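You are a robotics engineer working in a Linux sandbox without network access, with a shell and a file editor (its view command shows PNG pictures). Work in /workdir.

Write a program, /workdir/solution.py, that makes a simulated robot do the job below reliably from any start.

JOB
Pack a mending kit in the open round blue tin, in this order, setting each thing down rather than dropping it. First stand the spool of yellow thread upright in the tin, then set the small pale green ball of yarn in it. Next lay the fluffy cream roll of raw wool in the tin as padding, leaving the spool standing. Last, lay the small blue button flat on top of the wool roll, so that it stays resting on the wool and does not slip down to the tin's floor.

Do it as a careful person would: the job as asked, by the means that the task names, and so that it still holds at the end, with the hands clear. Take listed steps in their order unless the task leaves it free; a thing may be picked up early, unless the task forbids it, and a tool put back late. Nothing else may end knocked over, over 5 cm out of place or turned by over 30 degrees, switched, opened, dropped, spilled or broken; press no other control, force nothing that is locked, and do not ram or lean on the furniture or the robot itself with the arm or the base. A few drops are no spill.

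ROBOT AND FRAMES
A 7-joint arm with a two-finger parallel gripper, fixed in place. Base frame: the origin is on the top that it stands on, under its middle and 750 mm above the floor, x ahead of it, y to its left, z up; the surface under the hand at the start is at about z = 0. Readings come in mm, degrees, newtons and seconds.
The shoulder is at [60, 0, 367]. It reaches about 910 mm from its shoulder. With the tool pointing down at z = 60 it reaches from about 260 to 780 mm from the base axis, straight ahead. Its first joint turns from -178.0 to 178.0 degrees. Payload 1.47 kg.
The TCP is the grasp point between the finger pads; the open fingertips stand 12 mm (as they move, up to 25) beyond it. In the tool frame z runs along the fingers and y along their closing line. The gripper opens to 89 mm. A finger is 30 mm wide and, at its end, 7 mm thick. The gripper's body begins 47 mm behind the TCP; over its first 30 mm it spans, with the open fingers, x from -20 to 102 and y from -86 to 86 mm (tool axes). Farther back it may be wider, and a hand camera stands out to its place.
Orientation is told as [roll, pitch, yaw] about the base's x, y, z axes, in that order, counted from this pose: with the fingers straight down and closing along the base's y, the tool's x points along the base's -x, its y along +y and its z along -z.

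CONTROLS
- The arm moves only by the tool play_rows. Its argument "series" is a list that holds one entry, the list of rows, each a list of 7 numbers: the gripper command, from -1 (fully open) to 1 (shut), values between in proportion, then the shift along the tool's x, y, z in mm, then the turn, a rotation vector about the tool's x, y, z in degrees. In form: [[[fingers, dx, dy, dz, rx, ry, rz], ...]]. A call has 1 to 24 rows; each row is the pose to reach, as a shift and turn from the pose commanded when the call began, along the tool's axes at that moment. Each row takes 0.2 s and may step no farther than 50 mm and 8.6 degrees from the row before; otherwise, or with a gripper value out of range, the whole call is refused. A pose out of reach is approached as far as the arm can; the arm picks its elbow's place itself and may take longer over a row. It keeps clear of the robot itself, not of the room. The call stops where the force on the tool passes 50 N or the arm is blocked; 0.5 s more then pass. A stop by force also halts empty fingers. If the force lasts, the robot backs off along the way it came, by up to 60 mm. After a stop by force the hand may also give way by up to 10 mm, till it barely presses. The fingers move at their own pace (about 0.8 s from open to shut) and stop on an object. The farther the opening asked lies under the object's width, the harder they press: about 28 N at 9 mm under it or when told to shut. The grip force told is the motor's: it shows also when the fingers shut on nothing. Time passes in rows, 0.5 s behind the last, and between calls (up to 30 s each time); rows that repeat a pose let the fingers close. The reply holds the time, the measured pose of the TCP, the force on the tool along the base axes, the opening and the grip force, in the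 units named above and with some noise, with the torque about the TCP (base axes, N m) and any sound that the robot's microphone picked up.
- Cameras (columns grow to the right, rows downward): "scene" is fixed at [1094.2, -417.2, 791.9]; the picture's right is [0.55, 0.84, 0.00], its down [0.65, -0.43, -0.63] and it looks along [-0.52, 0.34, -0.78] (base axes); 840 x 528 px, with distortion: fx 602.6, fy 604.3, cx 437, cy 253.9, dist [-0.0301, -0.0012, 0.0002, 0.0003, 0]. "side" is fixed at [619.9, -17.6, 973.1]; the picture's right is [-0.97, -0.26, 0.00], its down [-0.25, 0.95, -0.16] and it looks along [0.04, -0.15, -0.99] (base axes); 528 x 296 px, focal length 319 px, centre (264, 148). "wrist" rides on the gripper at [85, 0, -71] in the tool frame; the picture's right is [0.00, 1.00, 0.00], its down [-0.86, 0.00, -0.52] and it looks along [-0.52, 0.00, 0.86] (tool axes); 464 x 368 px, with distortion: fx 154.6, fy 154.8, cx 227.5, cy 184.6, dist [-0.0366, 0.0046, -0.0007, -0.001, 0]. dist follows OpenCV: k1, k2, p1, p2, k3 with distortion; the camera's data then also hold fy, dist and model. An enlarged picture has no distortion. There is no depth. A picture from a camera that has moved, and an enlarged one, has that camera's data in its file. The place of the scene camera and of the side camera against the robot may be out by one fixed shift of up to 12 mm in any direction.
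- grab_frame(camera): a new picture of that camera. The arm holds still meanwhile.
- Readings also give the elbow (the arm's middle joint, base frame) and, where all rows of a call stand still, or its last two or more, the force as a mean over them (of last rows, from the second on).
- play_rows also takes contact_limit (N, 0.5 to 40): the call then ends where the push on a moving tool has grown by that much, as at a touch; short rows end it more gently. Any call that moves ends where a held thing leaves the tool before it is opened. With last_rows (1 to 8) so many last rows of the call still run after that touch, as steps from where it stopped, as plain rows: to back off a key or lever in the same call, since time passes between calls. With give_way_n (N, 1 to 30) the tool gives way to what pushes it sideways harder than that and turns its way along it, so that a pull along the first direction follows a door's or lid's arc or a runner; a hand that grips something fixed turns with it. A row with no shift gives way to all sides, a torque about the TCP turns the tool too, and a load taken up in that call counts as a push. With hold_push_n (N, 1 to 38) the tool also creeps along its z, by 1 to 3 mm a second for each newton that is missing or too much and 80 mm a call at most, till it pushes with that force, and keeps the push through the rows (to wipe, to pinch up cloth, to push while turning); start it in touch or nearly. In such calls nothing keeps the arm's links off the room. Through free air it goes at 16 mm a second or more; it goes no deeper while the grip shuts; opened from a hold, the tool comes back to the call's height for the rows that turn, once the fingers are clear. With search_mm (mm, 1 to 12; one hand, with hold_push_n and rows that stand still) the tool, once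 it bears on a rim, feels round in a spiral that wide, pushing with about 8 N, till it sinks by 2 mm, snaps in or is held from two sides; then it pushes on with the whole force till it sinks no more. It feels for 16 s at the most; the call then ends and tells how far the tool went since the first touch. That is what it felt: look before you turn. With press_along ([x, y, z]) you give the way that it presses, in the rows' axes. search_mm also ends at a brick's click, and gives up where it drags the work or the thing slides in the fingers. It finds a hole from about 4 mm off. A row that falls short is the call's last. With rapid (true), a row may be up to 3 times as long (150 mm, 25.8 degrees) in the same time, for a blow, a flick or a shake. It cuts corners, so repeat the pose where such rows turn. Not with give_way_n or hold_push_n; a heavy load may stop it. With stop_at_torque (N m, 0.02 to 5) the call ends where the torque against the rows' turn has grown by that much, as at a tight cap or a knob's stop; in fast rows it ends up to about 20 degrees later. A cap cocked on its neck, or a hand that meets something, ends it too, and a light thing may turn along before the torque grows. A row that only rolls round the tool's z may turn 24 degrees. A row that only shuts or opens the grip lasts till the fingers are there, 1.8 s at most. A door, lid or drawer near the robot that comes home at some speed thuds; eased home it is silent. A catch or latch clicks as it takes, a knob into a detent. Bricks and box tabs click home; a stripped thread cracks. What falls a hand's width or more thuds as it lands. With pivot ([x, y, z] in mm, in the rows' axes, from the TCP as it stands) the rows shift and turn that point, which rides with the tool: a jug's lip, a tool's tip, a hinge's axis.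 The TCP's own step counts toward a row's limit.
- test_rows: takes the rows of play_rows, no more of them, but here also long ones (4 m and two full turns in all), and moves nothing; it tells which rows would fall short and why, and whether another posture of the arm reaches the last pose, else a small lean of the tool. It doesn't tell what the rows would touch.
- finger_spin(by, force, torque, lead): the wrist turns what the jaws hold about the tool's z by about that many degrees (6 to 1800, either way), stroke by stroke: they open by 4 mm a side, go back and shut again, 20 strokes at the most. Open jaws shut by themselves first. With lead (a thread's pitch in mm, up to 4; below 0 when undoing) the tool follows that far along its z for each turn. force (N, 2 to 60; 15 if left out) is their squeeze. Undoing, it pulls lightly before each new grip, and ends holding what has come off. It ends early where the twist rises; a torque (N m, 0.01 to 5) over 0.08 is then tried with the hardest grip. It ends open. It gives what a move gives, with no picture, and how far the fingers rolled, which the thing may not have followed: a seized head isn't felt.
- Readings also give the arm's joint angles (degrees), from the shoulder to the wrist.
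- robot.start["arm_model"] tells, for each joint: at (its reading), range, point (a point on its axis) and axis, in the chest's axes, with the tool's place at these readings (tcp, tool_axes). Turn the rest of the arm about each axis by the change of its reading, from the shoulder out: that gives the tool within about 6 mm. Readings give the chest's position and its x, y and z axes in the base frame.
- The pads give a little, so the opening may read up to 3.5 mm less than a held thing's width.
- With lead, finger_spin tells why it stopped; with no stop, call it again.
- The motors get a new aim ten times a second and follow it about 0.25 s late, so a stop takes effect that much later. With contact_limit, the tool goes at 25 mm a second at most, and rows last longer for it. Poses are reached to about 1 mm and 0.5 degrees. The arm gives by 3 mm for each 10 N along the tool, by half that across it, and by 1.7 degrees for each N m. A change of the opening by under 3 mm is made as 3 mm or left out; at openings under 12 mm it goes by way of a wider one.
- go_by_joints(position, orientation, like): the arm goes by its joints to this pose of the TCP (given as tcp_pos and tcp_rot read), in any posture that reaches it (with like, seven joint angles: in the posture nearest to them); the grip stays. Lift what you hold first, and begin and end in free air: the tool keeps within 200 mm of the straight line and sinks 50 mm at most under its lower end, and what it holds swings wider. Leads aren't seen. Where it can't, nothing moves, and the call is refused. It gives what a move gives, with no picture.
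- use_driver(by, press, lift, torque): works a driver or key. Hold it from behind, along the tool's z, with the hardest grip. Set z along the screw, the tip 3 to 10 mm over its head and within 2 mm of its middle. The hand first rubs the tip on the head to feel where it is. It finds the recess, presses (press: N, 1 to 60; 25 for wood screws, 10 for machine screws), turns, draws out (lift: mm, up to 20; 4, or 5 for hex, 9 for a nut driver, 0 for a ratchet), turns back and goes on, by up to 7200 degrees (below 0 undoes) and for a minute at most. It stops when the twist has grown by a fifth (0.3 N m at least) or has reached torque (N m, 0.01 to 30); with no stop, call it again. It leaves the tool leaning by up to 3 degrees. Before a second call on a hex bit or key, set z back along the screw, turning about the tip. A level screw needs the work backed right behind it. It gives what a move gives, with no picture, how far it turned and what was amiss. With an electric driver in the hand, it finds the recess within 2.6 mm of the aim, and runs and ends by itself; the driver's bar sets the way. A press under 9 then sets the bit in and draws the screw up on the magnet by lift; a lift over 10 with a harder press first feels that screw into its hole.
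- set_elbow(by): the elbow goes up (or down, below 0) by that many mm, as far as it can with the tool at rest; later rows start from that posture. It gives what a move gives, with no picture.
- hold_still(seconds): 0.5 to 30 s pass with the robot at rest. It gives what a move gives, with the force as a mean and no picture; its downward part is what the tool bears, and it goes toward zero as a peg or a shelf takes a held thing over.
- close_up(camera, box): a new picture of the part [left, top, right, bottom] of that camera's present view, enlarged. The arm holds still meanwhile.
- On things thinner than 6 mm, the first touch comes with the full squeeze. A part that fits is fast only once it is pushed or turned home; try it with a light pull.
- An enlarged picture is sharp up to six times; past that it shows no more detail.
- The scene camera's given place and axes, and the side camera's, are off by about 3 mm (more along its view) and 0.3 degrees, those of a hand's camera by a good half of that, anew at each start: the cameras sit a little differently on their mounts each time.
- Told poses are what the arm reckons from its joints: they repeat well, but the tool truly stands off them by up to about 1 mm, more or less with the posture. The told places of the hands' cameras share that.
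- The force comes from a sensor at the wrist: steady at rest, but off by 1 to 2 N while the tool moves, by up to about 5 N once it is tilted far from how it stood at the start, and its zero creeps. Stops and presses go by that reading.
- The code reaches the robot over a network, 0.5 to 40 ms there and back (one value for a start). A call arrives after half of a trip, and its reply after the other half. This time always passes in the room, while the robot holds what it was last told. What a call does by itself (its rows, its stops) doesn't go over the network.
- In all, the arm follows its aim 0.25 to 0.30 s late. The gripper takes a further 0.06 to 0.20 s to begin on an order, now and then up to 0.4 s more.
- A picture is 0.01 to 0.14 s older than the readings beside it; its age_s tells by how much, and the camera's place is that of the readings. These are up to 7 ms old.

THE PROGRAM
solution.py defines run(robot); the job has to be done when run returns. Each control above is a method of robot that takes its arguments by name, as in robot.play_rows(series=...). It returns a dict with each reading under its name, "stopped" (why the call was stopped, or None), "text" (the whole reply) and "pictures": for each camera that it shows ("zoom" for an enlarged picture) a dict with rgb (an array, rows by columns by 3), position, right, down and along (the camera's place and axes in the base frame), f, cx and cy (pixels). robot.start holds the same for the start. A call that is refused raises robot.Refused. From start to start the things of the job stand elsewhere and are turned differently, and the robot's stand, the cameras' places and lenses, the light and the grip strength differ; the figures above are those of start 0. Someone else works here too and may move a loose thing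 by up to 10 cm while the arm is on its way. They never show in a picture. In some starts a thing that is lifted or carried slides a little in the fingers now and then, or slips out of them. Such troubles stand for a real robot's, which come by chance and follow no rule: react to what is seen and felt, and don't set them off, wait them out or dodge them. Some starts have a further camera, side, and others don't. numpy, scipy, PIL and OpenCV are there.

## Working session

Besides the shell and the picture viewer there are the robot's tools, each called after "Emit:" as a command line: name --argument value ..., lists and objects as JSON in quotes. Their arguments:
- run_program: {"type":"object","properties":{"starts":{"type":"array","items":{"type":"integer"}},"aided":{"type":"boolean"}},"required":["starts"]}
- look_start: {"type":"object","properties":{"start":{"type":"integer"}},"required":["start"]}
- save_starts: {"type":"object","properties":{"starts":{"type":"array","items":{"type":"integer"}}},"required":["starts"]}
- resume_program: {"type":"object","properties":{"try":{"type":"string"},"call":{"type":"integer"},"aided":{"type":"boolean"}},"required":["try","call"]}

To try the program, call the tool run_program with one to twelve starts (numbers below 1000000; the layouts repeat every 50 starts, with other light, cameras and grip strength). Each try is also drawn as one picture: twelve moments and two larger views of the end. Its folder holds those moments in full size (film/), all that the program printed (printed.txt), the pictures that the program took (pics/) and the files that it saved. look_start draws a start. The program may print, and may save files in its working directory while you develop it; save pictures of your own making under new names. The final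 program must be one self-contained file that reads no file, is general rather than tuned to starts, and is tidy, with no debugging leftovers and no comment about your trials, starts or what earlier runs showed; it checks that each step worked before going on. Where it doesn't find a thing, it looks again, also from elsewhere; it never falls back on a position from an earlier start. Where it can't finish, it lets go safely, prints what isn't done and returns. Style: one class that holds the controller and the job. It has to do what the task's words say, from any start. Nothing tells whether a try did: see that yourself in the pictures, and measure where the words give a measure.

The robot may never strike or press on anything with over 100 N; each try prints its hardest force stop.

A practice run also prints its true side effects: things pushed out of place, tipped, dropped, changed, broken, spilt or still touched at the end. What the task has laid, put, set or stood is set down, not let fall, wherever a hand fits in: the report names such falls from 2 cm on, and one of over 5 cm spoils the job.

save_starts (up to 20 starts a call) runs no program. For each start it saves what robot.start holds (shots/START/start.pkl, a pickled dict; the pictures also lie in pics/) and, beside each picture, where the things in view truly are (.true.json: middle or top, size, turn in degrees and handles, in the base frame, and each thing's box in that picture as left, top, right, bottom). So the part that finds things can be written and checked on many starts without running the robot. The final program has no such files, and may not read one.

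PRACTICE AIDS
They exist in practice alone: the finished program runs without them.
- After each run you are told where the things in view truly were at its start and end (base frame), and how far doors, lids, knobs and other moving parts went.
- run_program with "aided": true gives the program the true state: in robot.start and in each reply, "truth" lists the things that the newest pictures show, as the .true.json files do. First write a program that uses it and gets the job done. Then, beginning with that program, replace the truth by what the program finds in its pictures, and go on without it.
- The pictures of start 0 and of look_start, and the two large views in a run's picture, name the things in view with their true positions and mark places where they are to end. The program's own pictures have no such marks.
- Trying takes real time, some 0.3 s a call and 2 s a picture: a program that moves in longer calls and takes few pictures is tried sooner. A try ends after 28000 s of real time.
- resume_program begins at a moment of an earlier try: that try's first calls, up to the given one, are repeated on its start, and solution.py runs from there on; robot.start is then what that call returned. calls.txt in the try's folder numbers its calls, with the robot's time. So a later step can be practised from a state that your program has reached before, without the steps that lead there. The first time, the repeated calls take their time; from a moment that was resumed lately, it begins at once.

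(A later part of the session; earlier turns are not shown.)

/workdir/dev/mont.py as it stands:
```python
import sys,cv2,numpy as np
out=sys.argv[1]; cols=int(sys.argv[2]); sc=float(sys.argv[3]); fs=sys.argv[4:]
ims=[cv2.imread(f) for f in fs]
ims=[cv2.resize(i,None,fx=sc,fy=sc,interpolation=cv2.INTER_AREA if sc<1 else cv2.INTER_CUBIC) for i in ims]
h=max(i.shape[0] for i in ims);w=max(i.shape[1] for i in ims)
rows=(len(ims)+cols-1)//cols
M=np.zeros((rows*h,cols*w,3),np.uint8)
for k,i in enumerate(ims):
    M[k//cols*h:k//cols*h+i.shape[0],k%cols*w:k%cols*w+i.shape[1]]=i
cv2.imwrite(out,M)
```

View /workdir/dev/m1.png

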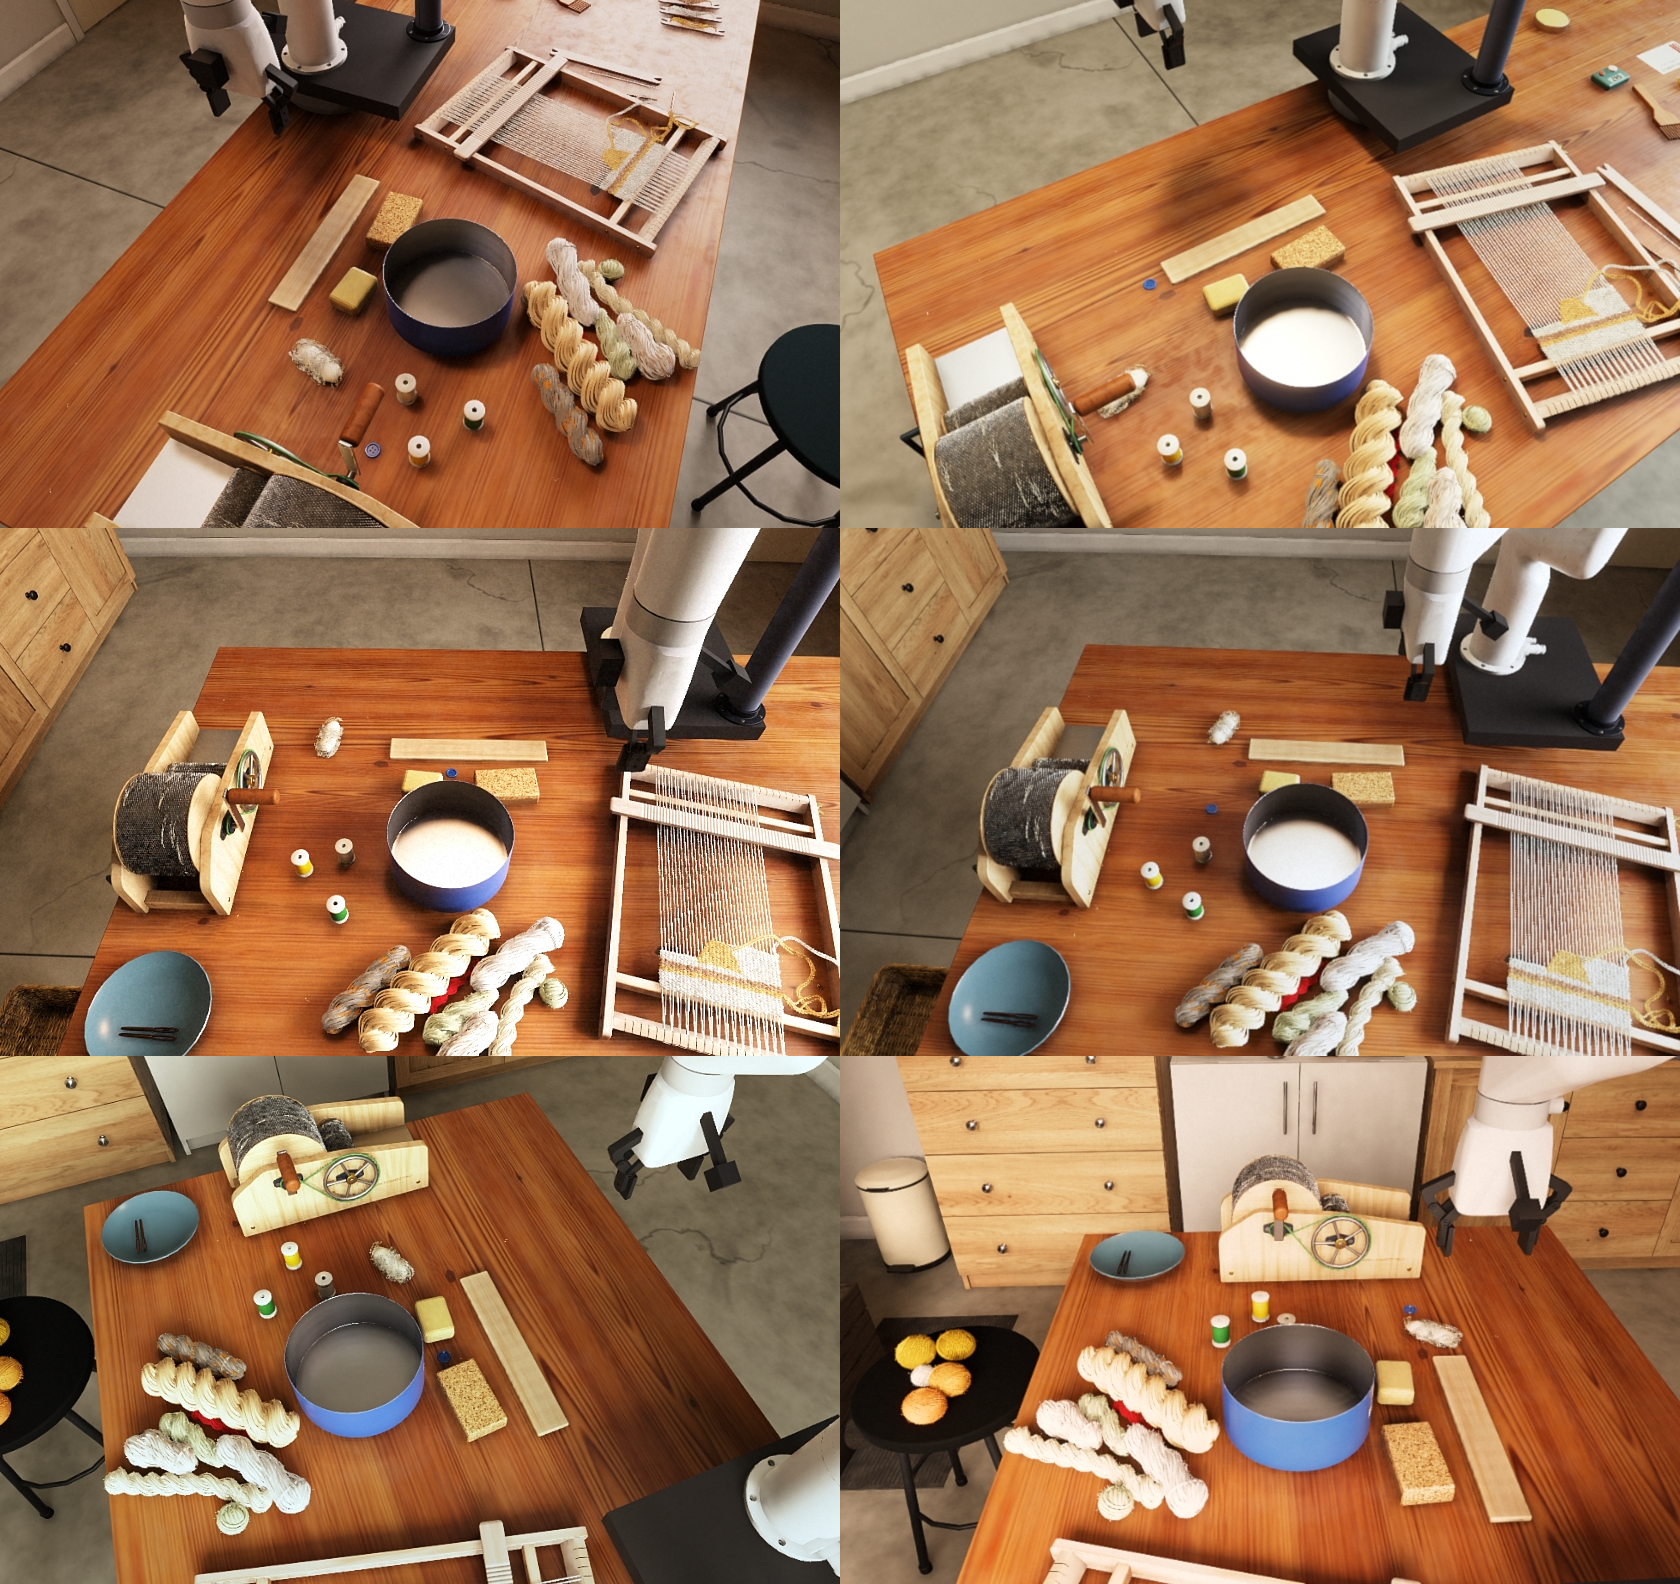

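View /workdir/dev/m2.png

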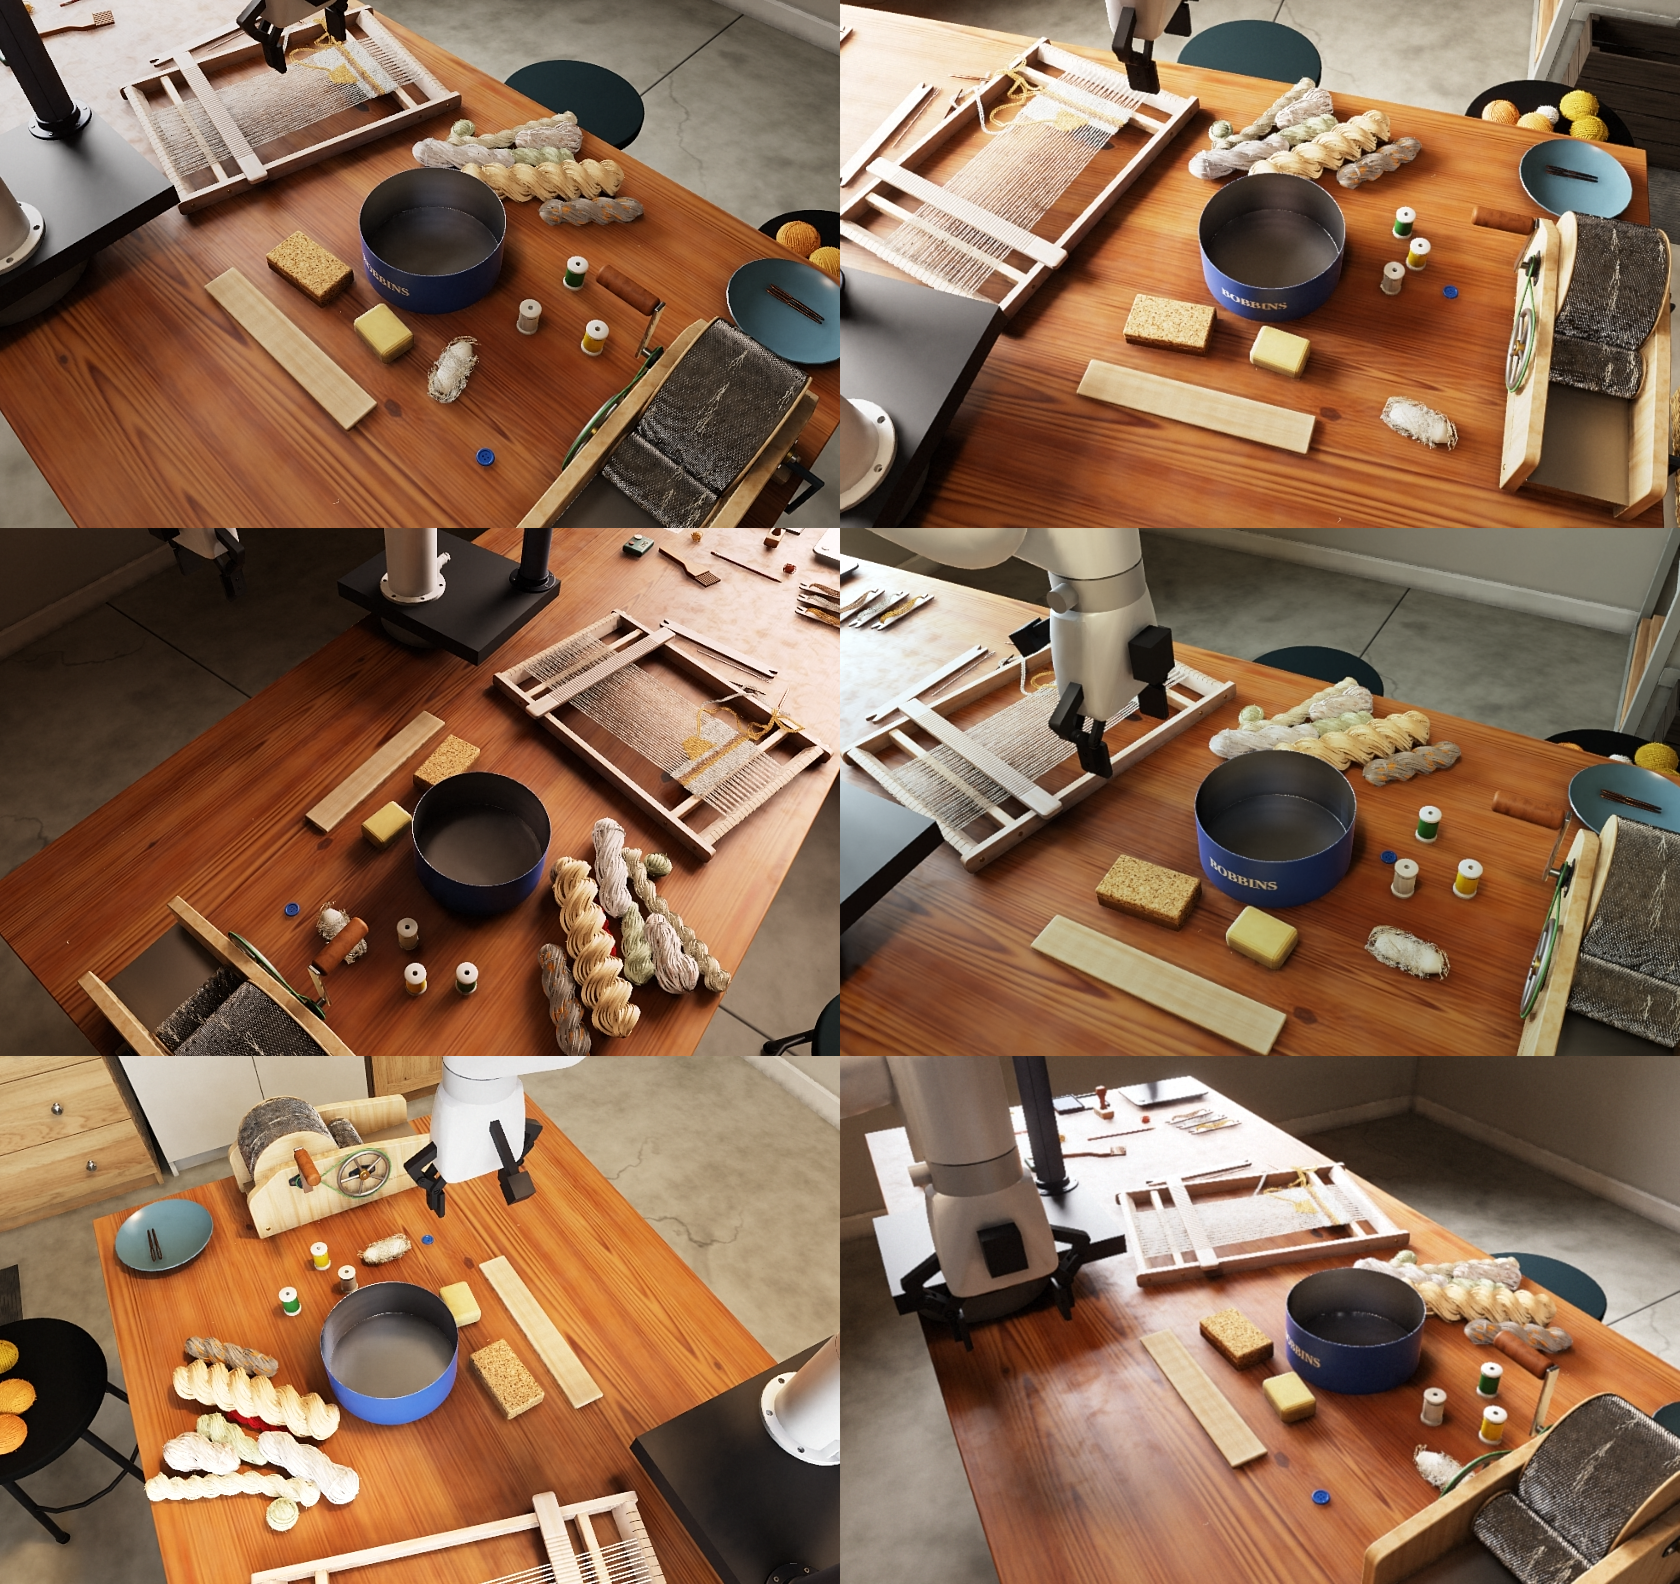

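```bash
cd /workdir; cat > dev/summ.py <<'E'
import pickle,json,sys,glob,os,numpy as np
names=set()
for n in sorted(int(x) for x in os.listdir('shots')):
    s=pickle.load(open(f'shots/{n}/start.pkl','rb'))
    th={}
    for f in glob.glob(f'shots/{n}/pics/*.true.json'):
        for t in json.load(open(f))['things']:
            th[(t['name'],tuple(t['centre']))]=t; names.add(t['name'])
    tin=[t for t in th.values() if t['name']=='bobbin tin'][0]
    a=np.radians(tin['yaw']);R=np.array([[np.cos(a),np.sin(a)],[-np.sin(a),np.cos(a)]])
    rel=lambda t:tuple(int(v) for v in np.round(R@(np.array(t['centre'][:2])-tin['centre'][:2])))
    o=f"{n:2d} tin {tin['centre'][:2]} y{tin['yaw']:.0f} {'S' if 'side' in s['pictures'] else '-'} "
    for nm in ['thread spool','small green yarn ball','roll of raw wool','button']:
        for t in th.values():
            if t['name']==nm: o+=f" {nm.split()[-1]}{rel(t)}"+(f"@{t['yaw']-tin['yaw']:.0f}" if nm.endswith('wool') else '')+f"r{np.hypot(*t['centre'][:2]):.0f}"
    print(o)
print(names)
E
python3 dev/summ.py; python3 - <<'E'
import json,glob
seen=set()
for f in sorted(glob.glob('/workdir/shots/*/pics/*.true.json')):
    for t in json.load(open(f))['things']:
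        if t['name'] not in seen:
            seen.add(t['name']); print(f.split('/')[3],t)
E
```

```text
 0 tin [672.0, -63.0] y-45 S  spool(258, 30)r904 ball(-148, 218)r748 wool(258, -161)@-71r823 button(169, 47)r838
 1 tin [470.0, 430.0] y0 S  spool(247, 39)r857 ball(-148, 219)r724 wool(196, -110)@42r739 button(204, -267)r693
 2 tin [520.0, 430.0] y0 S  spool(198, 55)r866 ball(-148, 219)r748 wool(235, -61)@-175r840 button(171, -223)r721
 3 tin [470.0, 430.0] y0 S  spool(246, 41)r857 ball(-148, 219)r724 wool(249, -190)@-27r758 button(201, -259)r692
 4 tin [520.0, 430.0] y0 S  spool(232, 52)r893 ball(-148, 219)r748 wool(230, -246)@81r772 button(120, -156)r696
 5 tin [470.0, 430.0] y0 S  spool(222, 55)r845 ball(-148, 219)r724 wool(244, -35)@-69r816 button(159, -271)r649
 6 tin [420.0, 430.0] y0 S  spool(243, 57)r823 spool(170, 5)r733 ball(-148, 219)r704 wool(178, -130)@74r669 button(259, -4)r802
 7 tin [470.0, 430.0] y0 S  spool(236, 43)r850 ball(-148, 219)r724 wool(254, -77)@-166r805 button(146, -232)r647
 8 tin [420.0, 430.0] y0 S  spool(237, 27)r800 ball(-148, 219)r704 wool(234, -258)@-96r676 button(-3, -179)r487
 9 tin [420.0, 430.0] y0 S  spool(245, 57)r824 ball(-148, 219)r704 wool(170, -278)@70r609 button(170, -91)r680
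10 tin [470.0, 430.0] y0 S  spool(252, 42)r863 ball(-148, 219)r724 wool(187, -111)@20r730 button(-13, -132)r546
11 tin [470.0, 430.0] y0 S  spool(234, 43)r848 spool(170, 5)r774 spool(170, 105)r834 ball(-148, 219)r724 wool(170, -219)@57r674 button(244, -203)r749
12 tin [420.0, 430.0] y0 S  spool(250, 39)r818 ball(-148, 219)r704 wool(147, -112)@108r650 button(251, -168)r720
13 tin [420.0, 430.0] y0 S  spool(198, 55)r786 ball(-148, 219)r704 wool(239, -187)@-13r702 button(252, 18)r808
14 tin [420.0, 430.0] y0 S  spool(212, 54)r796 ball(-148, 219)r704 wool(223, -75)@-106r734 button(239, -156)r714
15 tin [470.0, 430.0] y0 S  spool(239, 37)r849 spool(170, 5)r774 ball(-148, 219)r724 wool(206, -86)@-3r758 button(138, 47)r773
16 tin [420.0, 430.0] y0 S  spool(238, 29)r802 spool(170, 5)r733 spool(170, 105)r796 ball(-148, 219)r704 wool(211, -76)@91r724 button(208, -158)r684
17 tin [470.0, 430.0] y0 S  spool(235, 46)r851 ball(-148, 219)r724 wool(256, -50)@-169r819 button(204, -192)r715
18 tin [470.0, 430.0] y0 S  spool(198, 55)r825 spool(170, 5)r774 spool(170, 105)r834 ball(-148, 219)r724 wool(187, -159)@40r711 button(164, -251)r659
19 tin [470.0, 430.0] y0 S  spool(198, 55)r825 ball(-148, 219)r724 wool(206, -83)@-179r760 button(235, -144)r761
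20 tin [520.0, 430.0] y0 S  spool(234, 43)r890 ball(-148, 219)r748 wool(236, -47)@91r847 button(174, -278)r710
21 tin [470.0, 430.0] y0 S  spool(198, 55)r825 ball(-148, 219)r724 wool(246, -174)@48r760 button(146, -201)r657
22 tin [420.0, 430.0] y0 S  spool(247, 23)r806 ball(-148, 219)r704 wool(241, -69)@17r753 button(189, -267)r630
23 tin [470.0, 430.0] y0 S  spool(198, 55)r825 ball(-148, 219)r724 wool(249, -54)@69r811 button(245, 47)r860
24 tin [470.0, 430.0] y0 S  spool(230, 49)r848 spool(170, 5)r774 ball(-148, 219)r724 wool(227, -71)@105r784 button(219, -256)r711
25 tin [520.0, 430.0] y0 S  spool(226, 49)r887 ball(-148, 219)r748 wool(252, -213)@144r802 button(174, 52)r845
26 tin [470.0, 430.0] y0 S  spool(198, 55)r825 ball(-148, 219)r724 wool(208, -218)@-11r710 button(178, -141)r710
27 tin [420.0, 430.0] y0 S  spool(198, 55)r786 ball(-148, 219)r704 wool(228, -160)@39r702 button(259, -50)r778
28 tin [520.0, 430.0] y0 S  spool(215, 37)r871 ball(-148, 219)r748 wool(216, -130)@18r795 button(245, -222)r793
29 tin [470.0, 430.0] y0 S  spool(198, 55)r825 spool(170, 5)r774 spool(170, 105)r834 ball(-148, 219)r724 wool(237, -158)@130r758 button(168, -54)r741
30 tin [470.0, 430.0] y0 S  spool(236, 27)r841 ball(-148, 219)r724 wool(215, -264)@76r705 button(143, -152)r673
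31 tin [520.0, 430.0] y0 S  spool(242, 33)r892 ball(-148, 219)r748 wool(244, -252)@-179r784 button(174, -34)r799
32 tin [470.0, 430.0] y0 S  spool(241, 58)r862 ball(-148, 219)r724 wool(228, -56)@-71r792 button(103, -137)r644
33 tin [520.0, 430.0] y0 S  spool(253, 24)r896 ball(-148, 219)r748 wool(186, -242)@69r731 button(240, -46)r852
34 tin [420.0, 430.0] y0 S  spool(232, 47)r808 ball(-148, 219)r704 wool(251, -211)@-105r706 button(255, -131)r738
35 tin [520.0, 430.0] y0 S  spool(236, 42)r891 ball(-148, 219)r748 wool(195, -170)@-95r761 button(214, -260)r753
36 tin [420.0, 430.0] y0 S  spool(258, 30)r819 spool(170, 5)r733 spool(170, 105)r796 ball(-148, 219)r704 wool(258, -37)@30r784 button(-7, -142)r504
37 tin [470.0, 430.0] y0 S  spool(243, 44)r856 ball(-148, 219)r724 wool(224, -262)@62r714 button(127, 28)r752
38 tin [470.0, 430.0] y0 S  spool(212, 54)r836 ball(-148, 219)r724 wool(237, -68)@-96r794 button(181, -222)r683
39 tin [520.0, 430.0] y0 S  spool(237, 53)r898 ball(-148, 219)r748 wool(182, -94)@-86r778 button(143, -187)r706
{'white skein', 'drum carder crank', 'thick straw skein', 'wide shed stick', 'bobbin tin', 'thread spool', 'waxing sponge', 'warp thread', 'grooved heddle bar', 'small green yarn ball', 'roll of raw wool', 'button', 'small red skein', 'licker-in roller', 'sanding block'}
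0 {'name': 'thread spool', 'centre': [876.0, -224.0, 22.0], 'size': [28.0, 28.0, 43.0], 'yaw': -80.0, 'tilt': 0, 'foot_top_z': [0.0, 43.0], 'box': [459, 430, 482, 464]}
0 {'name': 'bobbin tin', 'centre': [672.0, -63.0, 43.0], 'size': [196.0, 196.0, 85.0], 'yaw': -45.0, 'tilt': 0, 'foot_top_z': [0.0, 85.0], 'box': [416, 212, 548, 347]}
0 {'name': 'small green yarn ball', 'centre': [722.0, 196.0, 14.0], 'corners': [[733.0, 212.0, 14.0], [706.0, 203.0, 12.0], [714.0, 180.0, 16.0], [738.0, 187.0, 9.0]], 'top_z': 29.0, 'box': [610, 230, 636, 252]}
0 {'name': 'roll of raw wool', 'centre': [741.0, -359.0, 11.0], 'size': [84.0, 39.0, 21.0], 'yaw': -116.0, 'tilt': 0, 'foot_top_z': [0.0, 21.0], 'box': [297, 403, 367, 440]}
0 {'name': 'button', 'centre': [825.0, -149.0, 2.0], 'size': [22.0, 21.0, 4.0], 'yaw': -158.0, 'tilt': 0, 'foot_top_z': [0.0, 4.0], 'box': [485, 387, 501, 402]}
0 {'name': 'sanding block', 'centre': [502.0, -92.0, 15.0], 'size': [110.0, 62.0, 30.0], 'yaw': -41.0, 'tilt': 0, 'foot_top_z': [0.0, 30.0], 'box': [385, 198, 432, 258]}
0 {'name': 'warp thread', 'centre': [426.0, 175.0, 23.0], 'corners': [[567.0, 270.0, 24.0], [286.0, 81.0, 24.0], [286.0, 81.0, 24.0], [567.0, 270.0, 24.0]], 'top_z': 24.0, 'box': [427, 119, 593, 167]}
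1 {'name': 'wide shed stick', 'centre': [435.0, 195.0, 4.0], 'size': [300.0, 50.0, 8.0], 'yaw': 0.0, 'tilt': 0, 'foot_top_z': [0.0, 8.0], 'box': [297, 227, 405, 397]}
1 {'name': 'waxing sponge', 'centre': [520.0, 290.0, 14.0], 'corners': [[490.0, 316.0, 16.0], [485.0, 271.0, 16.0], [550.0, 264.0, 16.0], [555.0, 309.0, 16.0]], 'top_z': 28.0, 'box': [407, 295, 456, 349]}
11 {'name': 'licker-in roller', 'centre': [878.0, 336.0, 79.0], 'moves': 'turns', 'axis': [1.0, 0.0, 0.0], 'pivot': [885.0, 336.0, 79.0], 'now': 0.0, 'shut_open': [0.0, 360.0], 'box': [470, 136, 530, 213]}
13 {'name': 'white skein', 'centre': [318.0, 597.0, 19.0], 'corners': [[372.0, 650.0, 22.0], [253.0, 573.0, 21.0], [269.0, 547.0, 20.0], [388.0, 637.0, 24.0]], 'top_z': 40.0, 'box': [348, 135, 449, 180]}
13 {'name': 'thick straw skein', 'centre': [444.0, 633.0, 27.0], 'corners': [[509.0, 733.0, 36.0], [348.0, 563.0, 26.0], [368.0, 536.0, 22.0], [534.0, 699.0, 17.0]], 'top_z': 55.0, 'box': [408, 110, 551, 180]}
16 {'name': 'small red skein', 'centre': [413.0, 639.0, 8.0], 'corners': [[445.0, 679.0, 10.0], [377.0, 610.0, 6.0], [378.0, 605.0, 9.0], [452.0, 668.0, 13.0]], 'top_z': 17.0, 'box': [226, 353, 295, 380]}
25 {'name': 'grooved heddle bar', 'centre': [62.0, 383.0, 31.0], 'size': [30.0, 374.0, 8.0], 'yaw': -104.0, 'tilt': 0, 'foot_top_z': [26.0, 35.0], 'box': [532, 88, 684, 181]}
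36 {'name': 'drum carder crank', 'centre': [833.0, 440.0, 106.0], 'handles': [[695.0, 440.0, 179.0]], 'moves': 'turns', 'axis': [-1.0, 0.0, 0.0], 'pivot': [835.0, 440.0, 105.0], 'now': 0.0, 'shut_open': [0.0, 360.0], 'box': [617, 327, 826, 532]}
```

```bash
cd /workdir; python3 - <<'E'
import json,glob
for f in sorted(glob.glob('/workdir/shots/*/pics/*.true.json')):
    for t in json.load(open(f))['things']:
        if t['name'] in('drum carder crank',): print(f.split('/')[3],t)
E
python3 - <<'E'
import cv2
a=cv2.imread('/workdir/shots/3/pics/000_scene.png')
cv2.imwrite('/workdir/dev/m1.png',cv2.resize(a[60:500,300:840],None,fx=2.6,fy=2.6,interpolation=cv2.INTER_CUBIC))
E
python3 dev/mont.py dev/m2.png 3 1 shots/{1,2,3,6,8,11,16,18,36}/pics/000_wrist.png
```

```text
36 {'name': 'drum carder crank', 'centre': [833.0, 440.0, 106.0], 'handles': [[695.0, 440.0, 179.0]], 'moves': 'turns', 'axis': [-1.0, 0.0, 0.0], 'pivot': [835.0, 440.0, 105.0], 'now': 0.0, 'shut_open': [0.0, 360.0], 'box': [617, 327, 826, 532]}
36 {'name': 'drum carder crank', 'centre': [833.0, 440.0, 106.0], 'handles': [[695.0, 440.0, 179.0]], 'moves': 'turns', 'axis': [-1.0, 0.0, 0.0], 'pivot': [835.0, 440.0, 105.0], 'now': 0.0, 'shut_open': [0.0, 360.0], 'box': [73, 112, 174, 180]}
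36 {'name': 'drum carder crank', 'centre': [833.0, 440.0, 106.0], 'handles': [[695.0, 440.0, 179.0]], 'moves': 'turns', 'axis': [-1.0, 0.0, 0.0], 'pivot': [835.0, 440.0, 105.0], 'now': 0.0, 'shut_open': [0.0, 360.0], 'box': [260, 259, 317, 298]}
```

View /workdir/dev/m1.png

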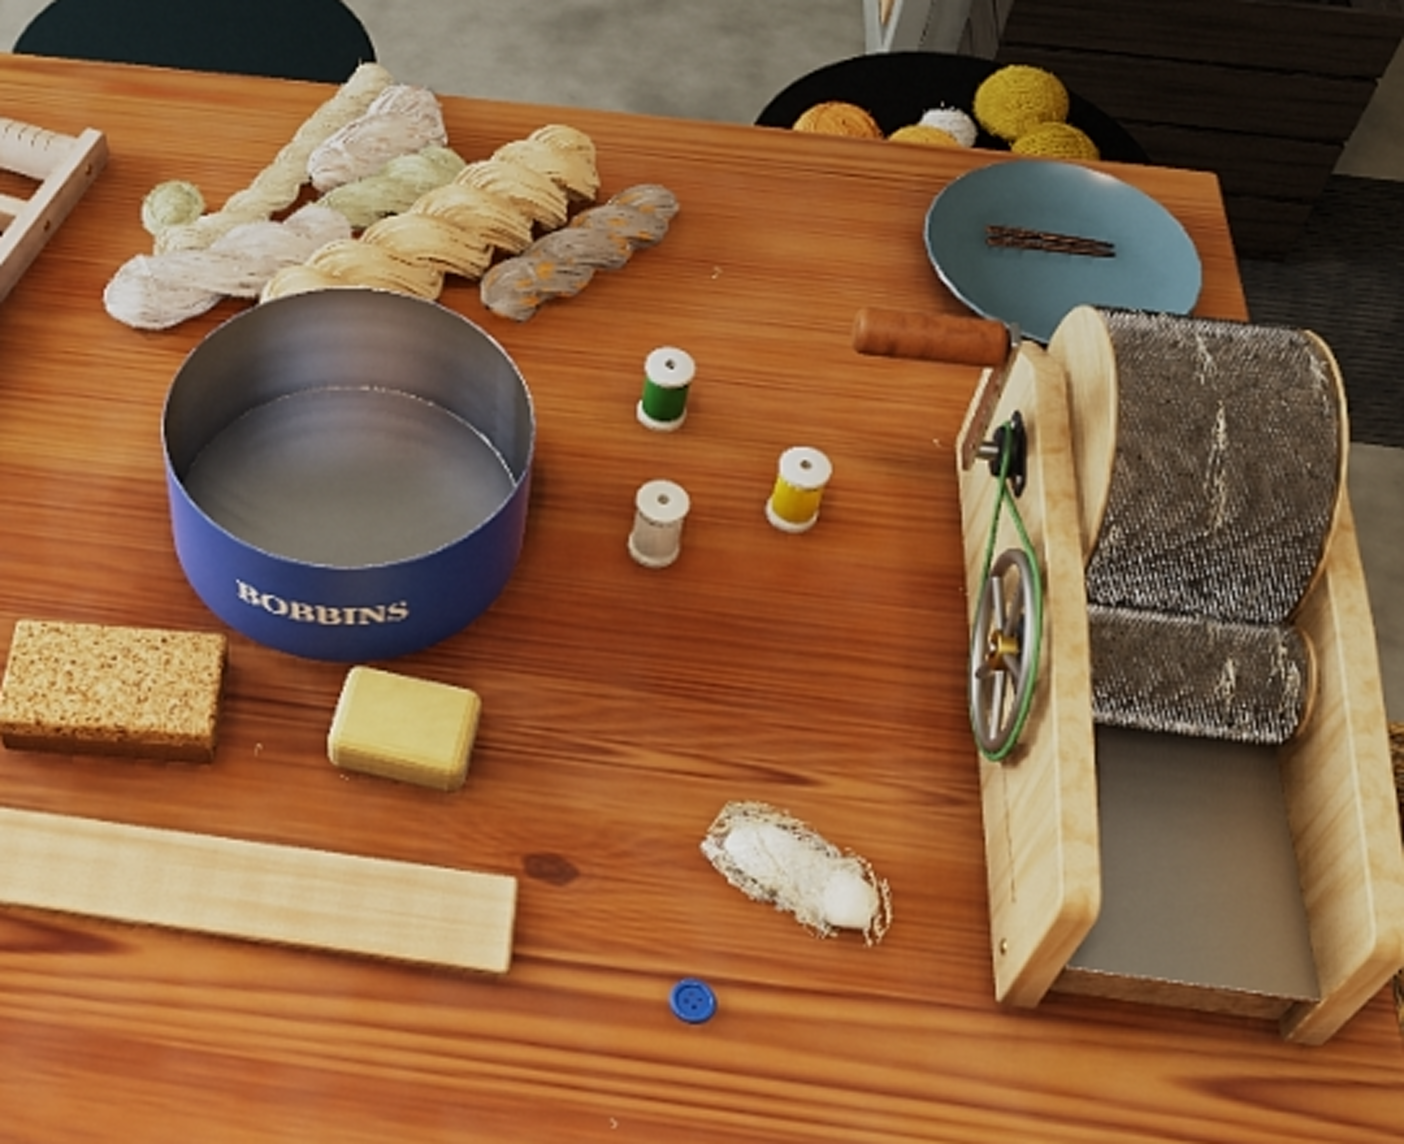

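View /workdir/dev/m2.png

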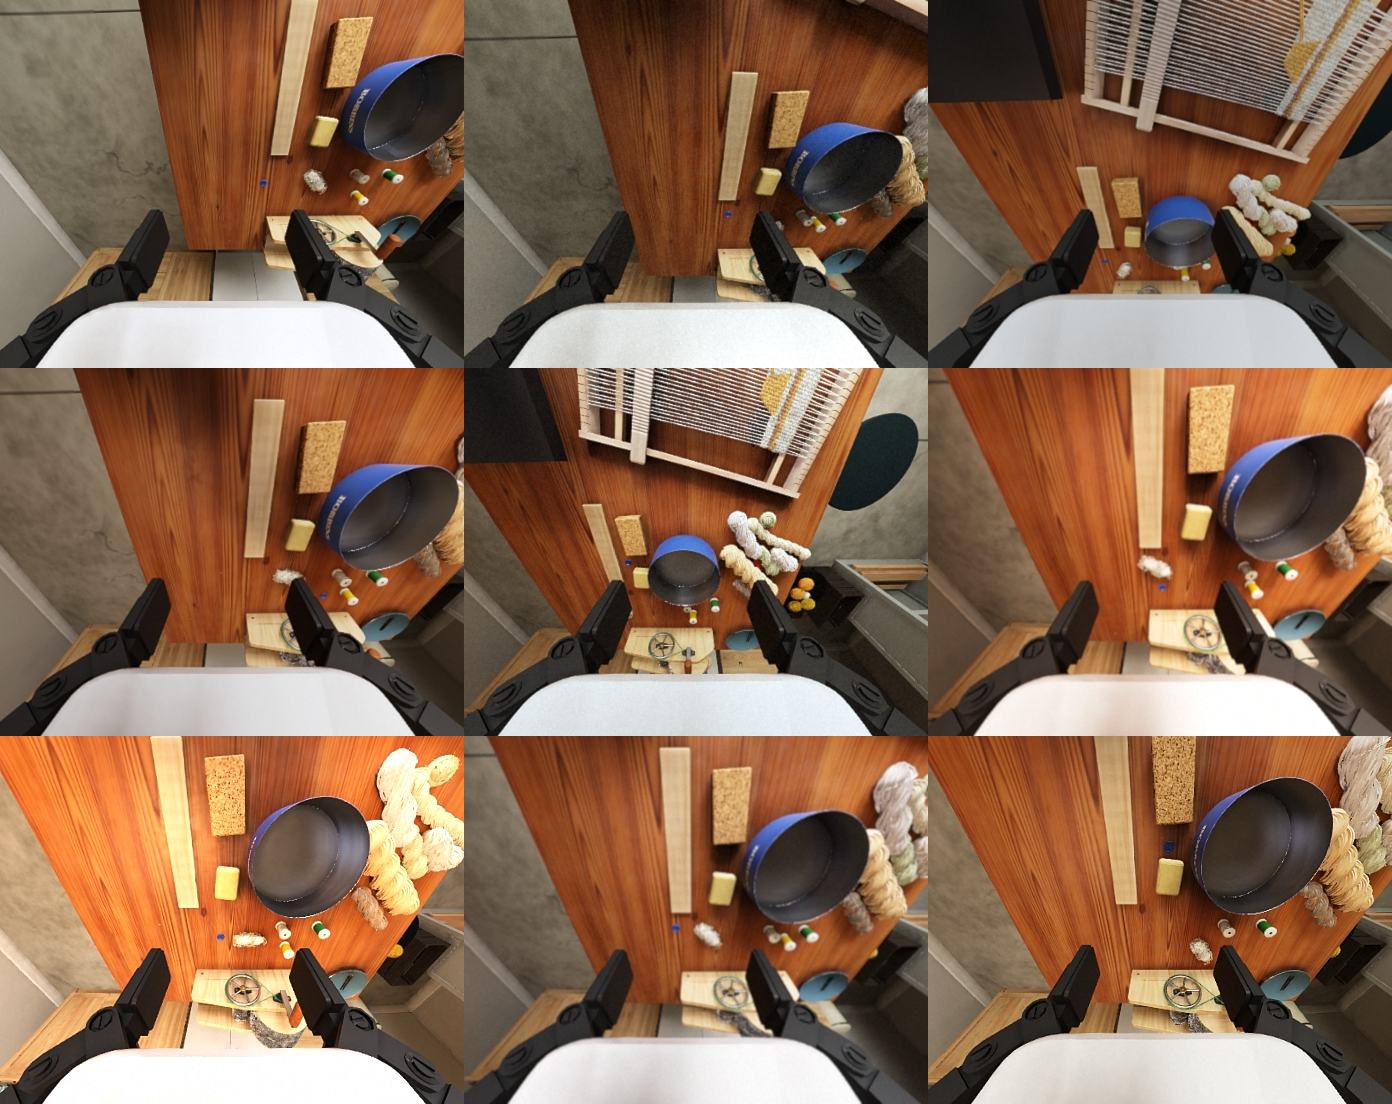

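```bash
cd /workdir; cat > dev/base.py <<'E'
import numpy as np, pickle
from scipy.spatial.transform import Rotation as Rot
R0=np.diag([-1.,1.,-1.])
def rot_of(rpy): return Rot.from_euler('xyz',rpy,degrees=True).as_matrix()@R0
def rpy_of(R): return Rot.from_matrix(R@R0.T).as_euler('xyz',degrees=True)
def tool(az,tilt,roll):
    return Rot.from_euler('z',az,degrees=True).as_matrix()@Rot.from_euler('y',-tilt,degrees=True).as_matrix()@Rot.from_euler('z',roll,degrees=True).as_matrix()@R0
class B:
    def __init__(s,robot):
        s.r=robot; s.last=robot.start; s.p=np.array(robot.start['tcp_pos'],float); s.R=rot_of(robot.start['tcp_rot']); s.g=-1.
    def rows(s,p,R,g,step=45,ang=8):
        d=s.R.T@(np.asarray(p,float)-s.p); rv=Rot.from_matrix(s.R.T@R).as_rotvec(degrees=True)
        n=max(1,int(np.ceil(max(np.linalg.norm(d)/step,np.linalg.norm(rv)/ang))))
        return [[g,*(d*k/n),*(rv*k/n)] for k in range(1,n+1)]
    def move(s,p,R=None,g=None,step=45,**kw):
        R=s.R if R is None else R; g=s.g if g is None else g; s.g=g
        while True:
            rows=s.rows(p,R,g,step); part=rows[:24]
            o=s.r.play_rows(series=[[[float(v) for v in r] for r in part]],**kw); s.last=o
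            if o['stopped']:
                s.p=np.array(o['tcp_pos'],float); s.R=rot_of(o['tcp_rot']); return o
            s.p=s.p+s.R@np.array(part[-1][1:4]); s.R=s.R@Rot.from_rotvec(part[-1][4:],degrees=True).as_matrix()
            if len(rows)<=24: return o
    def test(s,p,R):
        d=s.R.T@(np.asarray(p,float)-s.p); rv=Rot.from_matrix(s.R.T@R).as_rotvec(degrees=True)
        return s.r.test_rows(series=[[[s.g,*map(float,d),*map(float,rv)]]])
E
cat dev/base.py > solution.py; cat >> solution.py <<'E'
def run(robot):
    b=B(robot)
    az=-14.3
    u=np.array([np.cos(np.radians(az)),np.sin(np.radians(az)),0])
    o=b.move(u*600+[0,0,300],tool(az,20,0)); print(o['text']); print(o.keys(), list(o.get('pictures',{})))
    for tilt in (0,10,20,30,40,50):
        for r in (760,800,840,870,900):
            o=b.test(u*r+[0,0,30],tool(az,tilt,0)); print(tilt,r,o['text'].replace('\n',' | ')[:400])
    print({k:v for k,v in o.items() if k!='pictures'})
    o=b.move(u*860+[0,0,300],tool(az,30,0)); print(o['text'])
    o=robot.grab_frame(camera='scene'); print(o['text'])
    az=36
    u=np.array([np.cos(np.radians(az)),np.sin(np.radians(az)),0])
    o=b.move(u*700+[0,0,300],tool(az,30,0)); print(o['text'])
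    o=b.move(u*860+[0,0,300],tool(az,30,0)); print(o['text'])
    o=b.move(u*900+[0,0,300],tool(az,30,0)); print(o['text'])
    o=b.move(u*930+[0,0,300],tool(az,30,0)); print(o['text'])
    o=robot.grab_frame(camera='scene'); print(o['text'])
E
```

```text
(no output)
```

Emit:
run_program --starts '[0]' --aided true

```text
start 0: the program ran to its end; ended at 12 s after 38 calls; force stops 0; side effects: none; picture: runs/003_start0/film.png
truly, at the start (base frame, mm): thread spool middle [876.0, -224.0, 22.0], turned -80.0 degrees; bobbin tin middle [672.0, -63.0, 43.0], turned -45.0 degrees; small green yarn ball middle [722.0, 196.0, 14.0]; roll of raw wool middle [741.0, -359.0, 11.0], turned -116.0 degrees; button middle [825.0, -149.0, 2.0], turned -158.0 degrees; sanding block middle [502.0, -92.0, 15.0], turned -41.0 degrees; warp thread middle [426.0, 175.0, 23.0]; warp thread middle [424.0, 179.0, 23.0]; warp thread middle [421.0, 184.0, 23.0]; warp thread middle [418.0, 189.0, 23.0]; warp thread middle [415.0, 194.0, 23.0]; warp thread middle [413.0, 198.0, 23.0]; warp thread middle [410.0, 203.0, 23.0]; warp thread middle [407.0, 207.0, 23.0]; warp thread middle [404.0, 212.0, 23.0]; warp thread middle [401.0, 216.0, 23.0]
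truly, at the end (base frame, mm): thread spool middle [876.0, -224.0, 22.0], turned -80.0 degrees; bobbin tin middle [672.0, -63.0, 43.0], turned -45.0 degrees; small green yarn ball middle [722.0, 196.0, 14.0]; roll of raw wool middle [741.0, -359.0, 11.0], turned -116.0 degrees; button middle [825.0, -149.0, 2.0], turned -158.0 degrees; yellow weft yarn middle [473.0, 479.0, 18.0]; yellow weft yarn middle [470.0, 478.0, 18.0]; yellow weft yarn middle [479.0, 458.0, 8.0]; yellow weft yarn middle [473.0, 458.0, 9.0]; yellow weft yarn middle [458.0, 459.0, 16.0]; yellow weft yarn middle [456.0, 458.0, 16.0]; copper weaving needle middle [409.0, 544.0, 3.0], turned 138.0 degrees; white weft yarn middle [403.0, 470.0, 7.0]; weaving loom middle [424.0, 291.0, 13.0], turned -149.0 degrees; white weft yarn middle [403.0, 467.0, 7.0]; thin cream skein middle [804.0, 186.0, 13.0]
truly, parts that move: drum carder crank turns from 0 (shut) to 360 (open) degrees: 0 at the start, 0 to 0 on the way, 0 at the end; licker-in roller turns from 0 (shut) to 360 (open) degrees: 0 at the start, 0 to 0 on the way, 0 at the end
0], [943.0, 47.0, 17.0]], 'top_z': 55.0}, {'name': 'small red skein', 'centre': [815.0, 90.0, 8.0], 'corners': [[865.0, 95.0, 10.0], [769.0, 94.0, 6.0], [766.0, 90.0, 9.0], [863.0, 83.0, 13.0]], 'top_z': 17.0}]}
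time_s: 4.7
tcp_pos: [833.4, -212.3, 300.2]
tcp_rot: [0.0, -29.7, -14.2]
force: [0.6, 0.0, 1.2]
torque: [0.02, 0.16, -0.01]
finger_gap: 88.7
grip_force: 0.0
joint angles: [-41.6, 67.6, 65.3, 51.1, -67.5, 58.3, -159.1]
elbow: [301.0, -150.0, 458.0]
joints allow a turn about the tool's z of: [360.0, -10.0]
chest position: [-0.0, -0.1, 367.1]
chest axes: [[1.0, 0.0001, 0.0], [-0.0001, 1.0, 0.0], [0.0, 0.0, 1.0]]
taken
time_s: 8.5
tcp_pos: [567.1, 410.9, 299.0]
tcp_rot: [-0.1, -29.8, 35.8]
force: [0.2, -0.8, 0.5]
torque: [0.1, 0.07, 0.05]
finger_gap: 88.7
grip_force: 0.0
joint angles: [-20.9, 50.4, 77.6, 102.7, -74.4, 49.7, -133.4]
elbow: [296.0, -35.0, 544.8]
joints allow a turn about the tool's z of: [360.0, -40.0]
chest position: [-0.0, -0.1, 367.1]
chest axes: [[1.0, 0.0001, 0.0], [-0.0001, 1.0, 0.0], [0.0, 0.0, 1.0]]
time_s: 9.8
tcp_pos: [696.9, 504.4, 300.7]
tcp_rot: [0.1, -29.7, 35.8]
force: [0.7, -0.2, 1.3]
torque: [-0.02, 0.12, 0.03]
finger_gap: 88.7
grip_force: 0.1
joint angles: [16.8, 70.1, 65.8, 43.4, -69.9, 61.2, -157.4]
elbow: [316.8, 127.8, 446.0]
joints allow a turn about the tool's z of: [340.0, -20.0]
chest position: [-0.0, -0.1, 367.1]
chest axes: [[1.0, 0.0001, 0.0], [-0.0001, 1.0, 0.0], [0.0, 0.0, 1.0]]
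time_s: 10.9
tcp_pos: [708.1, 513.5, 299.9]
tcp_rot: [0.0, -30.0, 35.8]
force: [0.5, -0.3, 0.2]
torque: [0.03, 0.09, 0.03]
finger_gap: 88.7
grip_force: 0.0
joint angles: [27.8, 75.6, 64.7, 23.6, -68.5, 64.5, -165.4]
elbow: [294.1, 177.1, 418.0]
out of reach, approached as far as the arm can: row 1 (row 1: the arm is stretched; short by 25.0 mm and 0.0 degrees)
joints allow a turn about the tool's z of: [340.0, -10.0]
chest position: [-0.0, -0.1, 367.1]
chest axes: [[1.0, 0.0, 0.0], [0.0, 1.0, 0.0], [0.0, 0.0, 1.0]]
time_s: 11.7
tcp_pos: [708.1, 513.9, 298.5]
tcp_rot: [0.0, -29.9, 35.9]
force: [0.0, -0.2, 0.5]
torque: [0.02, 0.04, 0.01]
finger_gap: 88.7
grip_force: 0.1
joint angles: [27.7, 75.6, 64.7, 23.7, -68.5, 64.4, -165.4]
elbow: [294.1, 177.1, 418.0]
out of reach, approached as far as the arm can: row 1 (row 1: the arm is stretched; short by 29.0 mm and 0.0 degrees)
joints allow a turn about the tool's z of: [340.0, -10.0]
chest position: [-0.0, -0.1, 367.1]
chest axes: [[1.0, 0.0, 0.0], [0.0, 1.0, 0.0], [0.0, 0.0, 1.0]]
taken
```

```bash
cd /workdir; ls runs/003_start0 runs/003_start0/pics; grep -v '^truth' runs/003_start0/printed.txt | cut -c1-330 | head -60; head -5 runs/003_start0/calls.txt | cut -c1-200
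```

```text
runs/003_start0:
calls.txt
film
film.png
pics
printed.txt
solution.py

runs/003_start0/pics:
000_scene.json
000_scene.png
000_side.json
000_side.png
000_wrist.json
000_wrist.png
033_scene.json
033_scene.png
039_scene.json
039_scene.png
time_s: 1.6
tcp_pos: [581.9, -148.9, 300.5]
tcp_rot: [0.0, -20.0, -14.4]
force: [0.2, 0.0, 0.7]
torque: [0.04, 0.06, -0.01]
finger_gap: 88.7
grip_force: 0.1
joint angles: [-95.6, 43.9, 91.9, 119.9, -60.4, 53.7, -142.0]
elbow: [93.1, -205.9, 579.1]
joints allow a turn about the tool's z of: [350.0, -40.0]
chest position: [-0.0, -0.1, 367.1]
chest axes: [[1.0, 0.0, 0.0], [0.0, 1.0, 0.0], [0.0, 0.0, 1.0]]
dict_keys(['stopped', 'text', 'time_s', 'tcp_pos', 'tcp_rot', 'force', 'torque', 'finger_gap', 'grip_force', 'joint angles', 'elbow', "joints allow a turn about the tool's z of", 'chest position', 'chest axes', 'truth', 'pictures']) []
0 760 every row is in reach
0 800 would fall short: row 1 (row 1: the arm is stretched; short by 25.0 mm and 1.0 degrees; no clear posture reaches the last pose from here; it does with the tool turned by [-7.0, -29.0, 0.0] degrees about the base axes)
0 840 would fall short: row 1 (row 1: the arm is stretched; short by 67.0 mm and 3.0 degrees; no clear posture reaches the last pose from here)
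0 870 would fall short: row 1 (row 1: the arm is stretched; short by 96.0 mm and 5.0 degrees; no clear posture reaches the last pose from here)
0 900 would fall short: row 1 (row 1: the arm is stretched; short by 124.0 mm and 6.0 degrees; no clear posture reaches the last pose from here)
10 760 every row is in reach
10 800 every row is in reach
10 840 would fall short: row 1 (row 1: joint 7 at its end (1 is at the shoulder); short by 29.0 mm and 1.0 degrees; no clear posture reaches the last pose from here; it does with the tool turned by [-7.0, -29.0, 0.0] degrees about the base axes)
10 870 would fall short: row 1 (row 1: joint 7 at its end (1 is at the shoulder); short by 61.0 mm and 1.0 degrees; no clear posture reaches the last pose from here)
10 900 would fall short: row 1 (row 1: the arm is stretched; short by 93.0 mm and 2.0 degrees; no clear posture reaches the last pose from here)
20 760 every row is in reach
20 800 every row is in reach
20 840 every row is in reach
20 870 would fall short: row 1 (row 1: joint 7 at its end (1 is at the shoulder); short by 26.0 mm and 0.0 degrees; no clear posture reaches the last pose from here)
20 900 would fall short: row 1 (row 1: the arm is stretched; short by 61.0 mm and 0.0 degrees; no clear posture reaches the last pose from here)
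30 760 every row is in reach
30 800 every row is in reach
30 840 every row is in reach
30 870 every row is in reach
30 900 would fall short: row 1 (row 1: the arm is stretched; short by 31.0 mm and 1.0 degrees; no clear posture reaches the last pose from here)
40 760 every row is in reach
40 800 every row is in reach
40 840 every row is in reach
40 870 every row is in reach
40 900 would fall short: row 1 (row 1: the arm is stretched; short by 11.0 mm and 1.0 degrees; no clear posture reaches the last pose from here)
50 760 every row is in reach
50 800 every row is in reach
50 840 every row is in reach
50 870 every row is in reach
50 900 every row is in reach
{'stopped': None, 'text': 'every row is in reach', 'every row is in reach': '', 'truth': [{'name': 'thread spool', 'centre': [876.0, -224.0, 22.0], 'size': [28.0, 28.0, 43.0], 'yaw': -80.0, 'tilt': 0, 'foot_top_z': [0.0, 43.0]}, {'name': 'bobbin tin', 'centre': [672.0, -63.0, 43.0], 'size': [196.0, 196.0, 85.0], 'yaw': -45.0, 't
time_s: 4.7
tcp_pos: [833.4, -212.3, 300.2]
tcp_rot: [0.0, -29.7, -14.2]
force: [0.6, 0.0, 1.2]
torque: [0.02, 0.16, -0.01]
finger_gap: 88.7
grip_force: 0.0
joint angles: [-41.6, 67.6, 65.3, 51.1, -67.5, 58.3, -159.1]
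elbow: [301.0, -150.0, 458.0]
joints allow a turn about the tool's z of: [360.0, -10.0]
chest position: [-0.0, -0.1, 367.1]
chest axes: [[1.0, 0.0001, 0.0], [-0.0001, 1.0, 0.0], [0.0, 0.0, 1.0]]
taken
time_s: 8.5
tcp_pos: [567.1, 410.9, 299.0]
tcp_rot: [-0.1, -29.8, 35.8]
1 1.6 s play_rows
2 1.6 s test_rows
3 1.7 s test_rows
4 1.7 s test_rows
5 1.7 s test_rows
```

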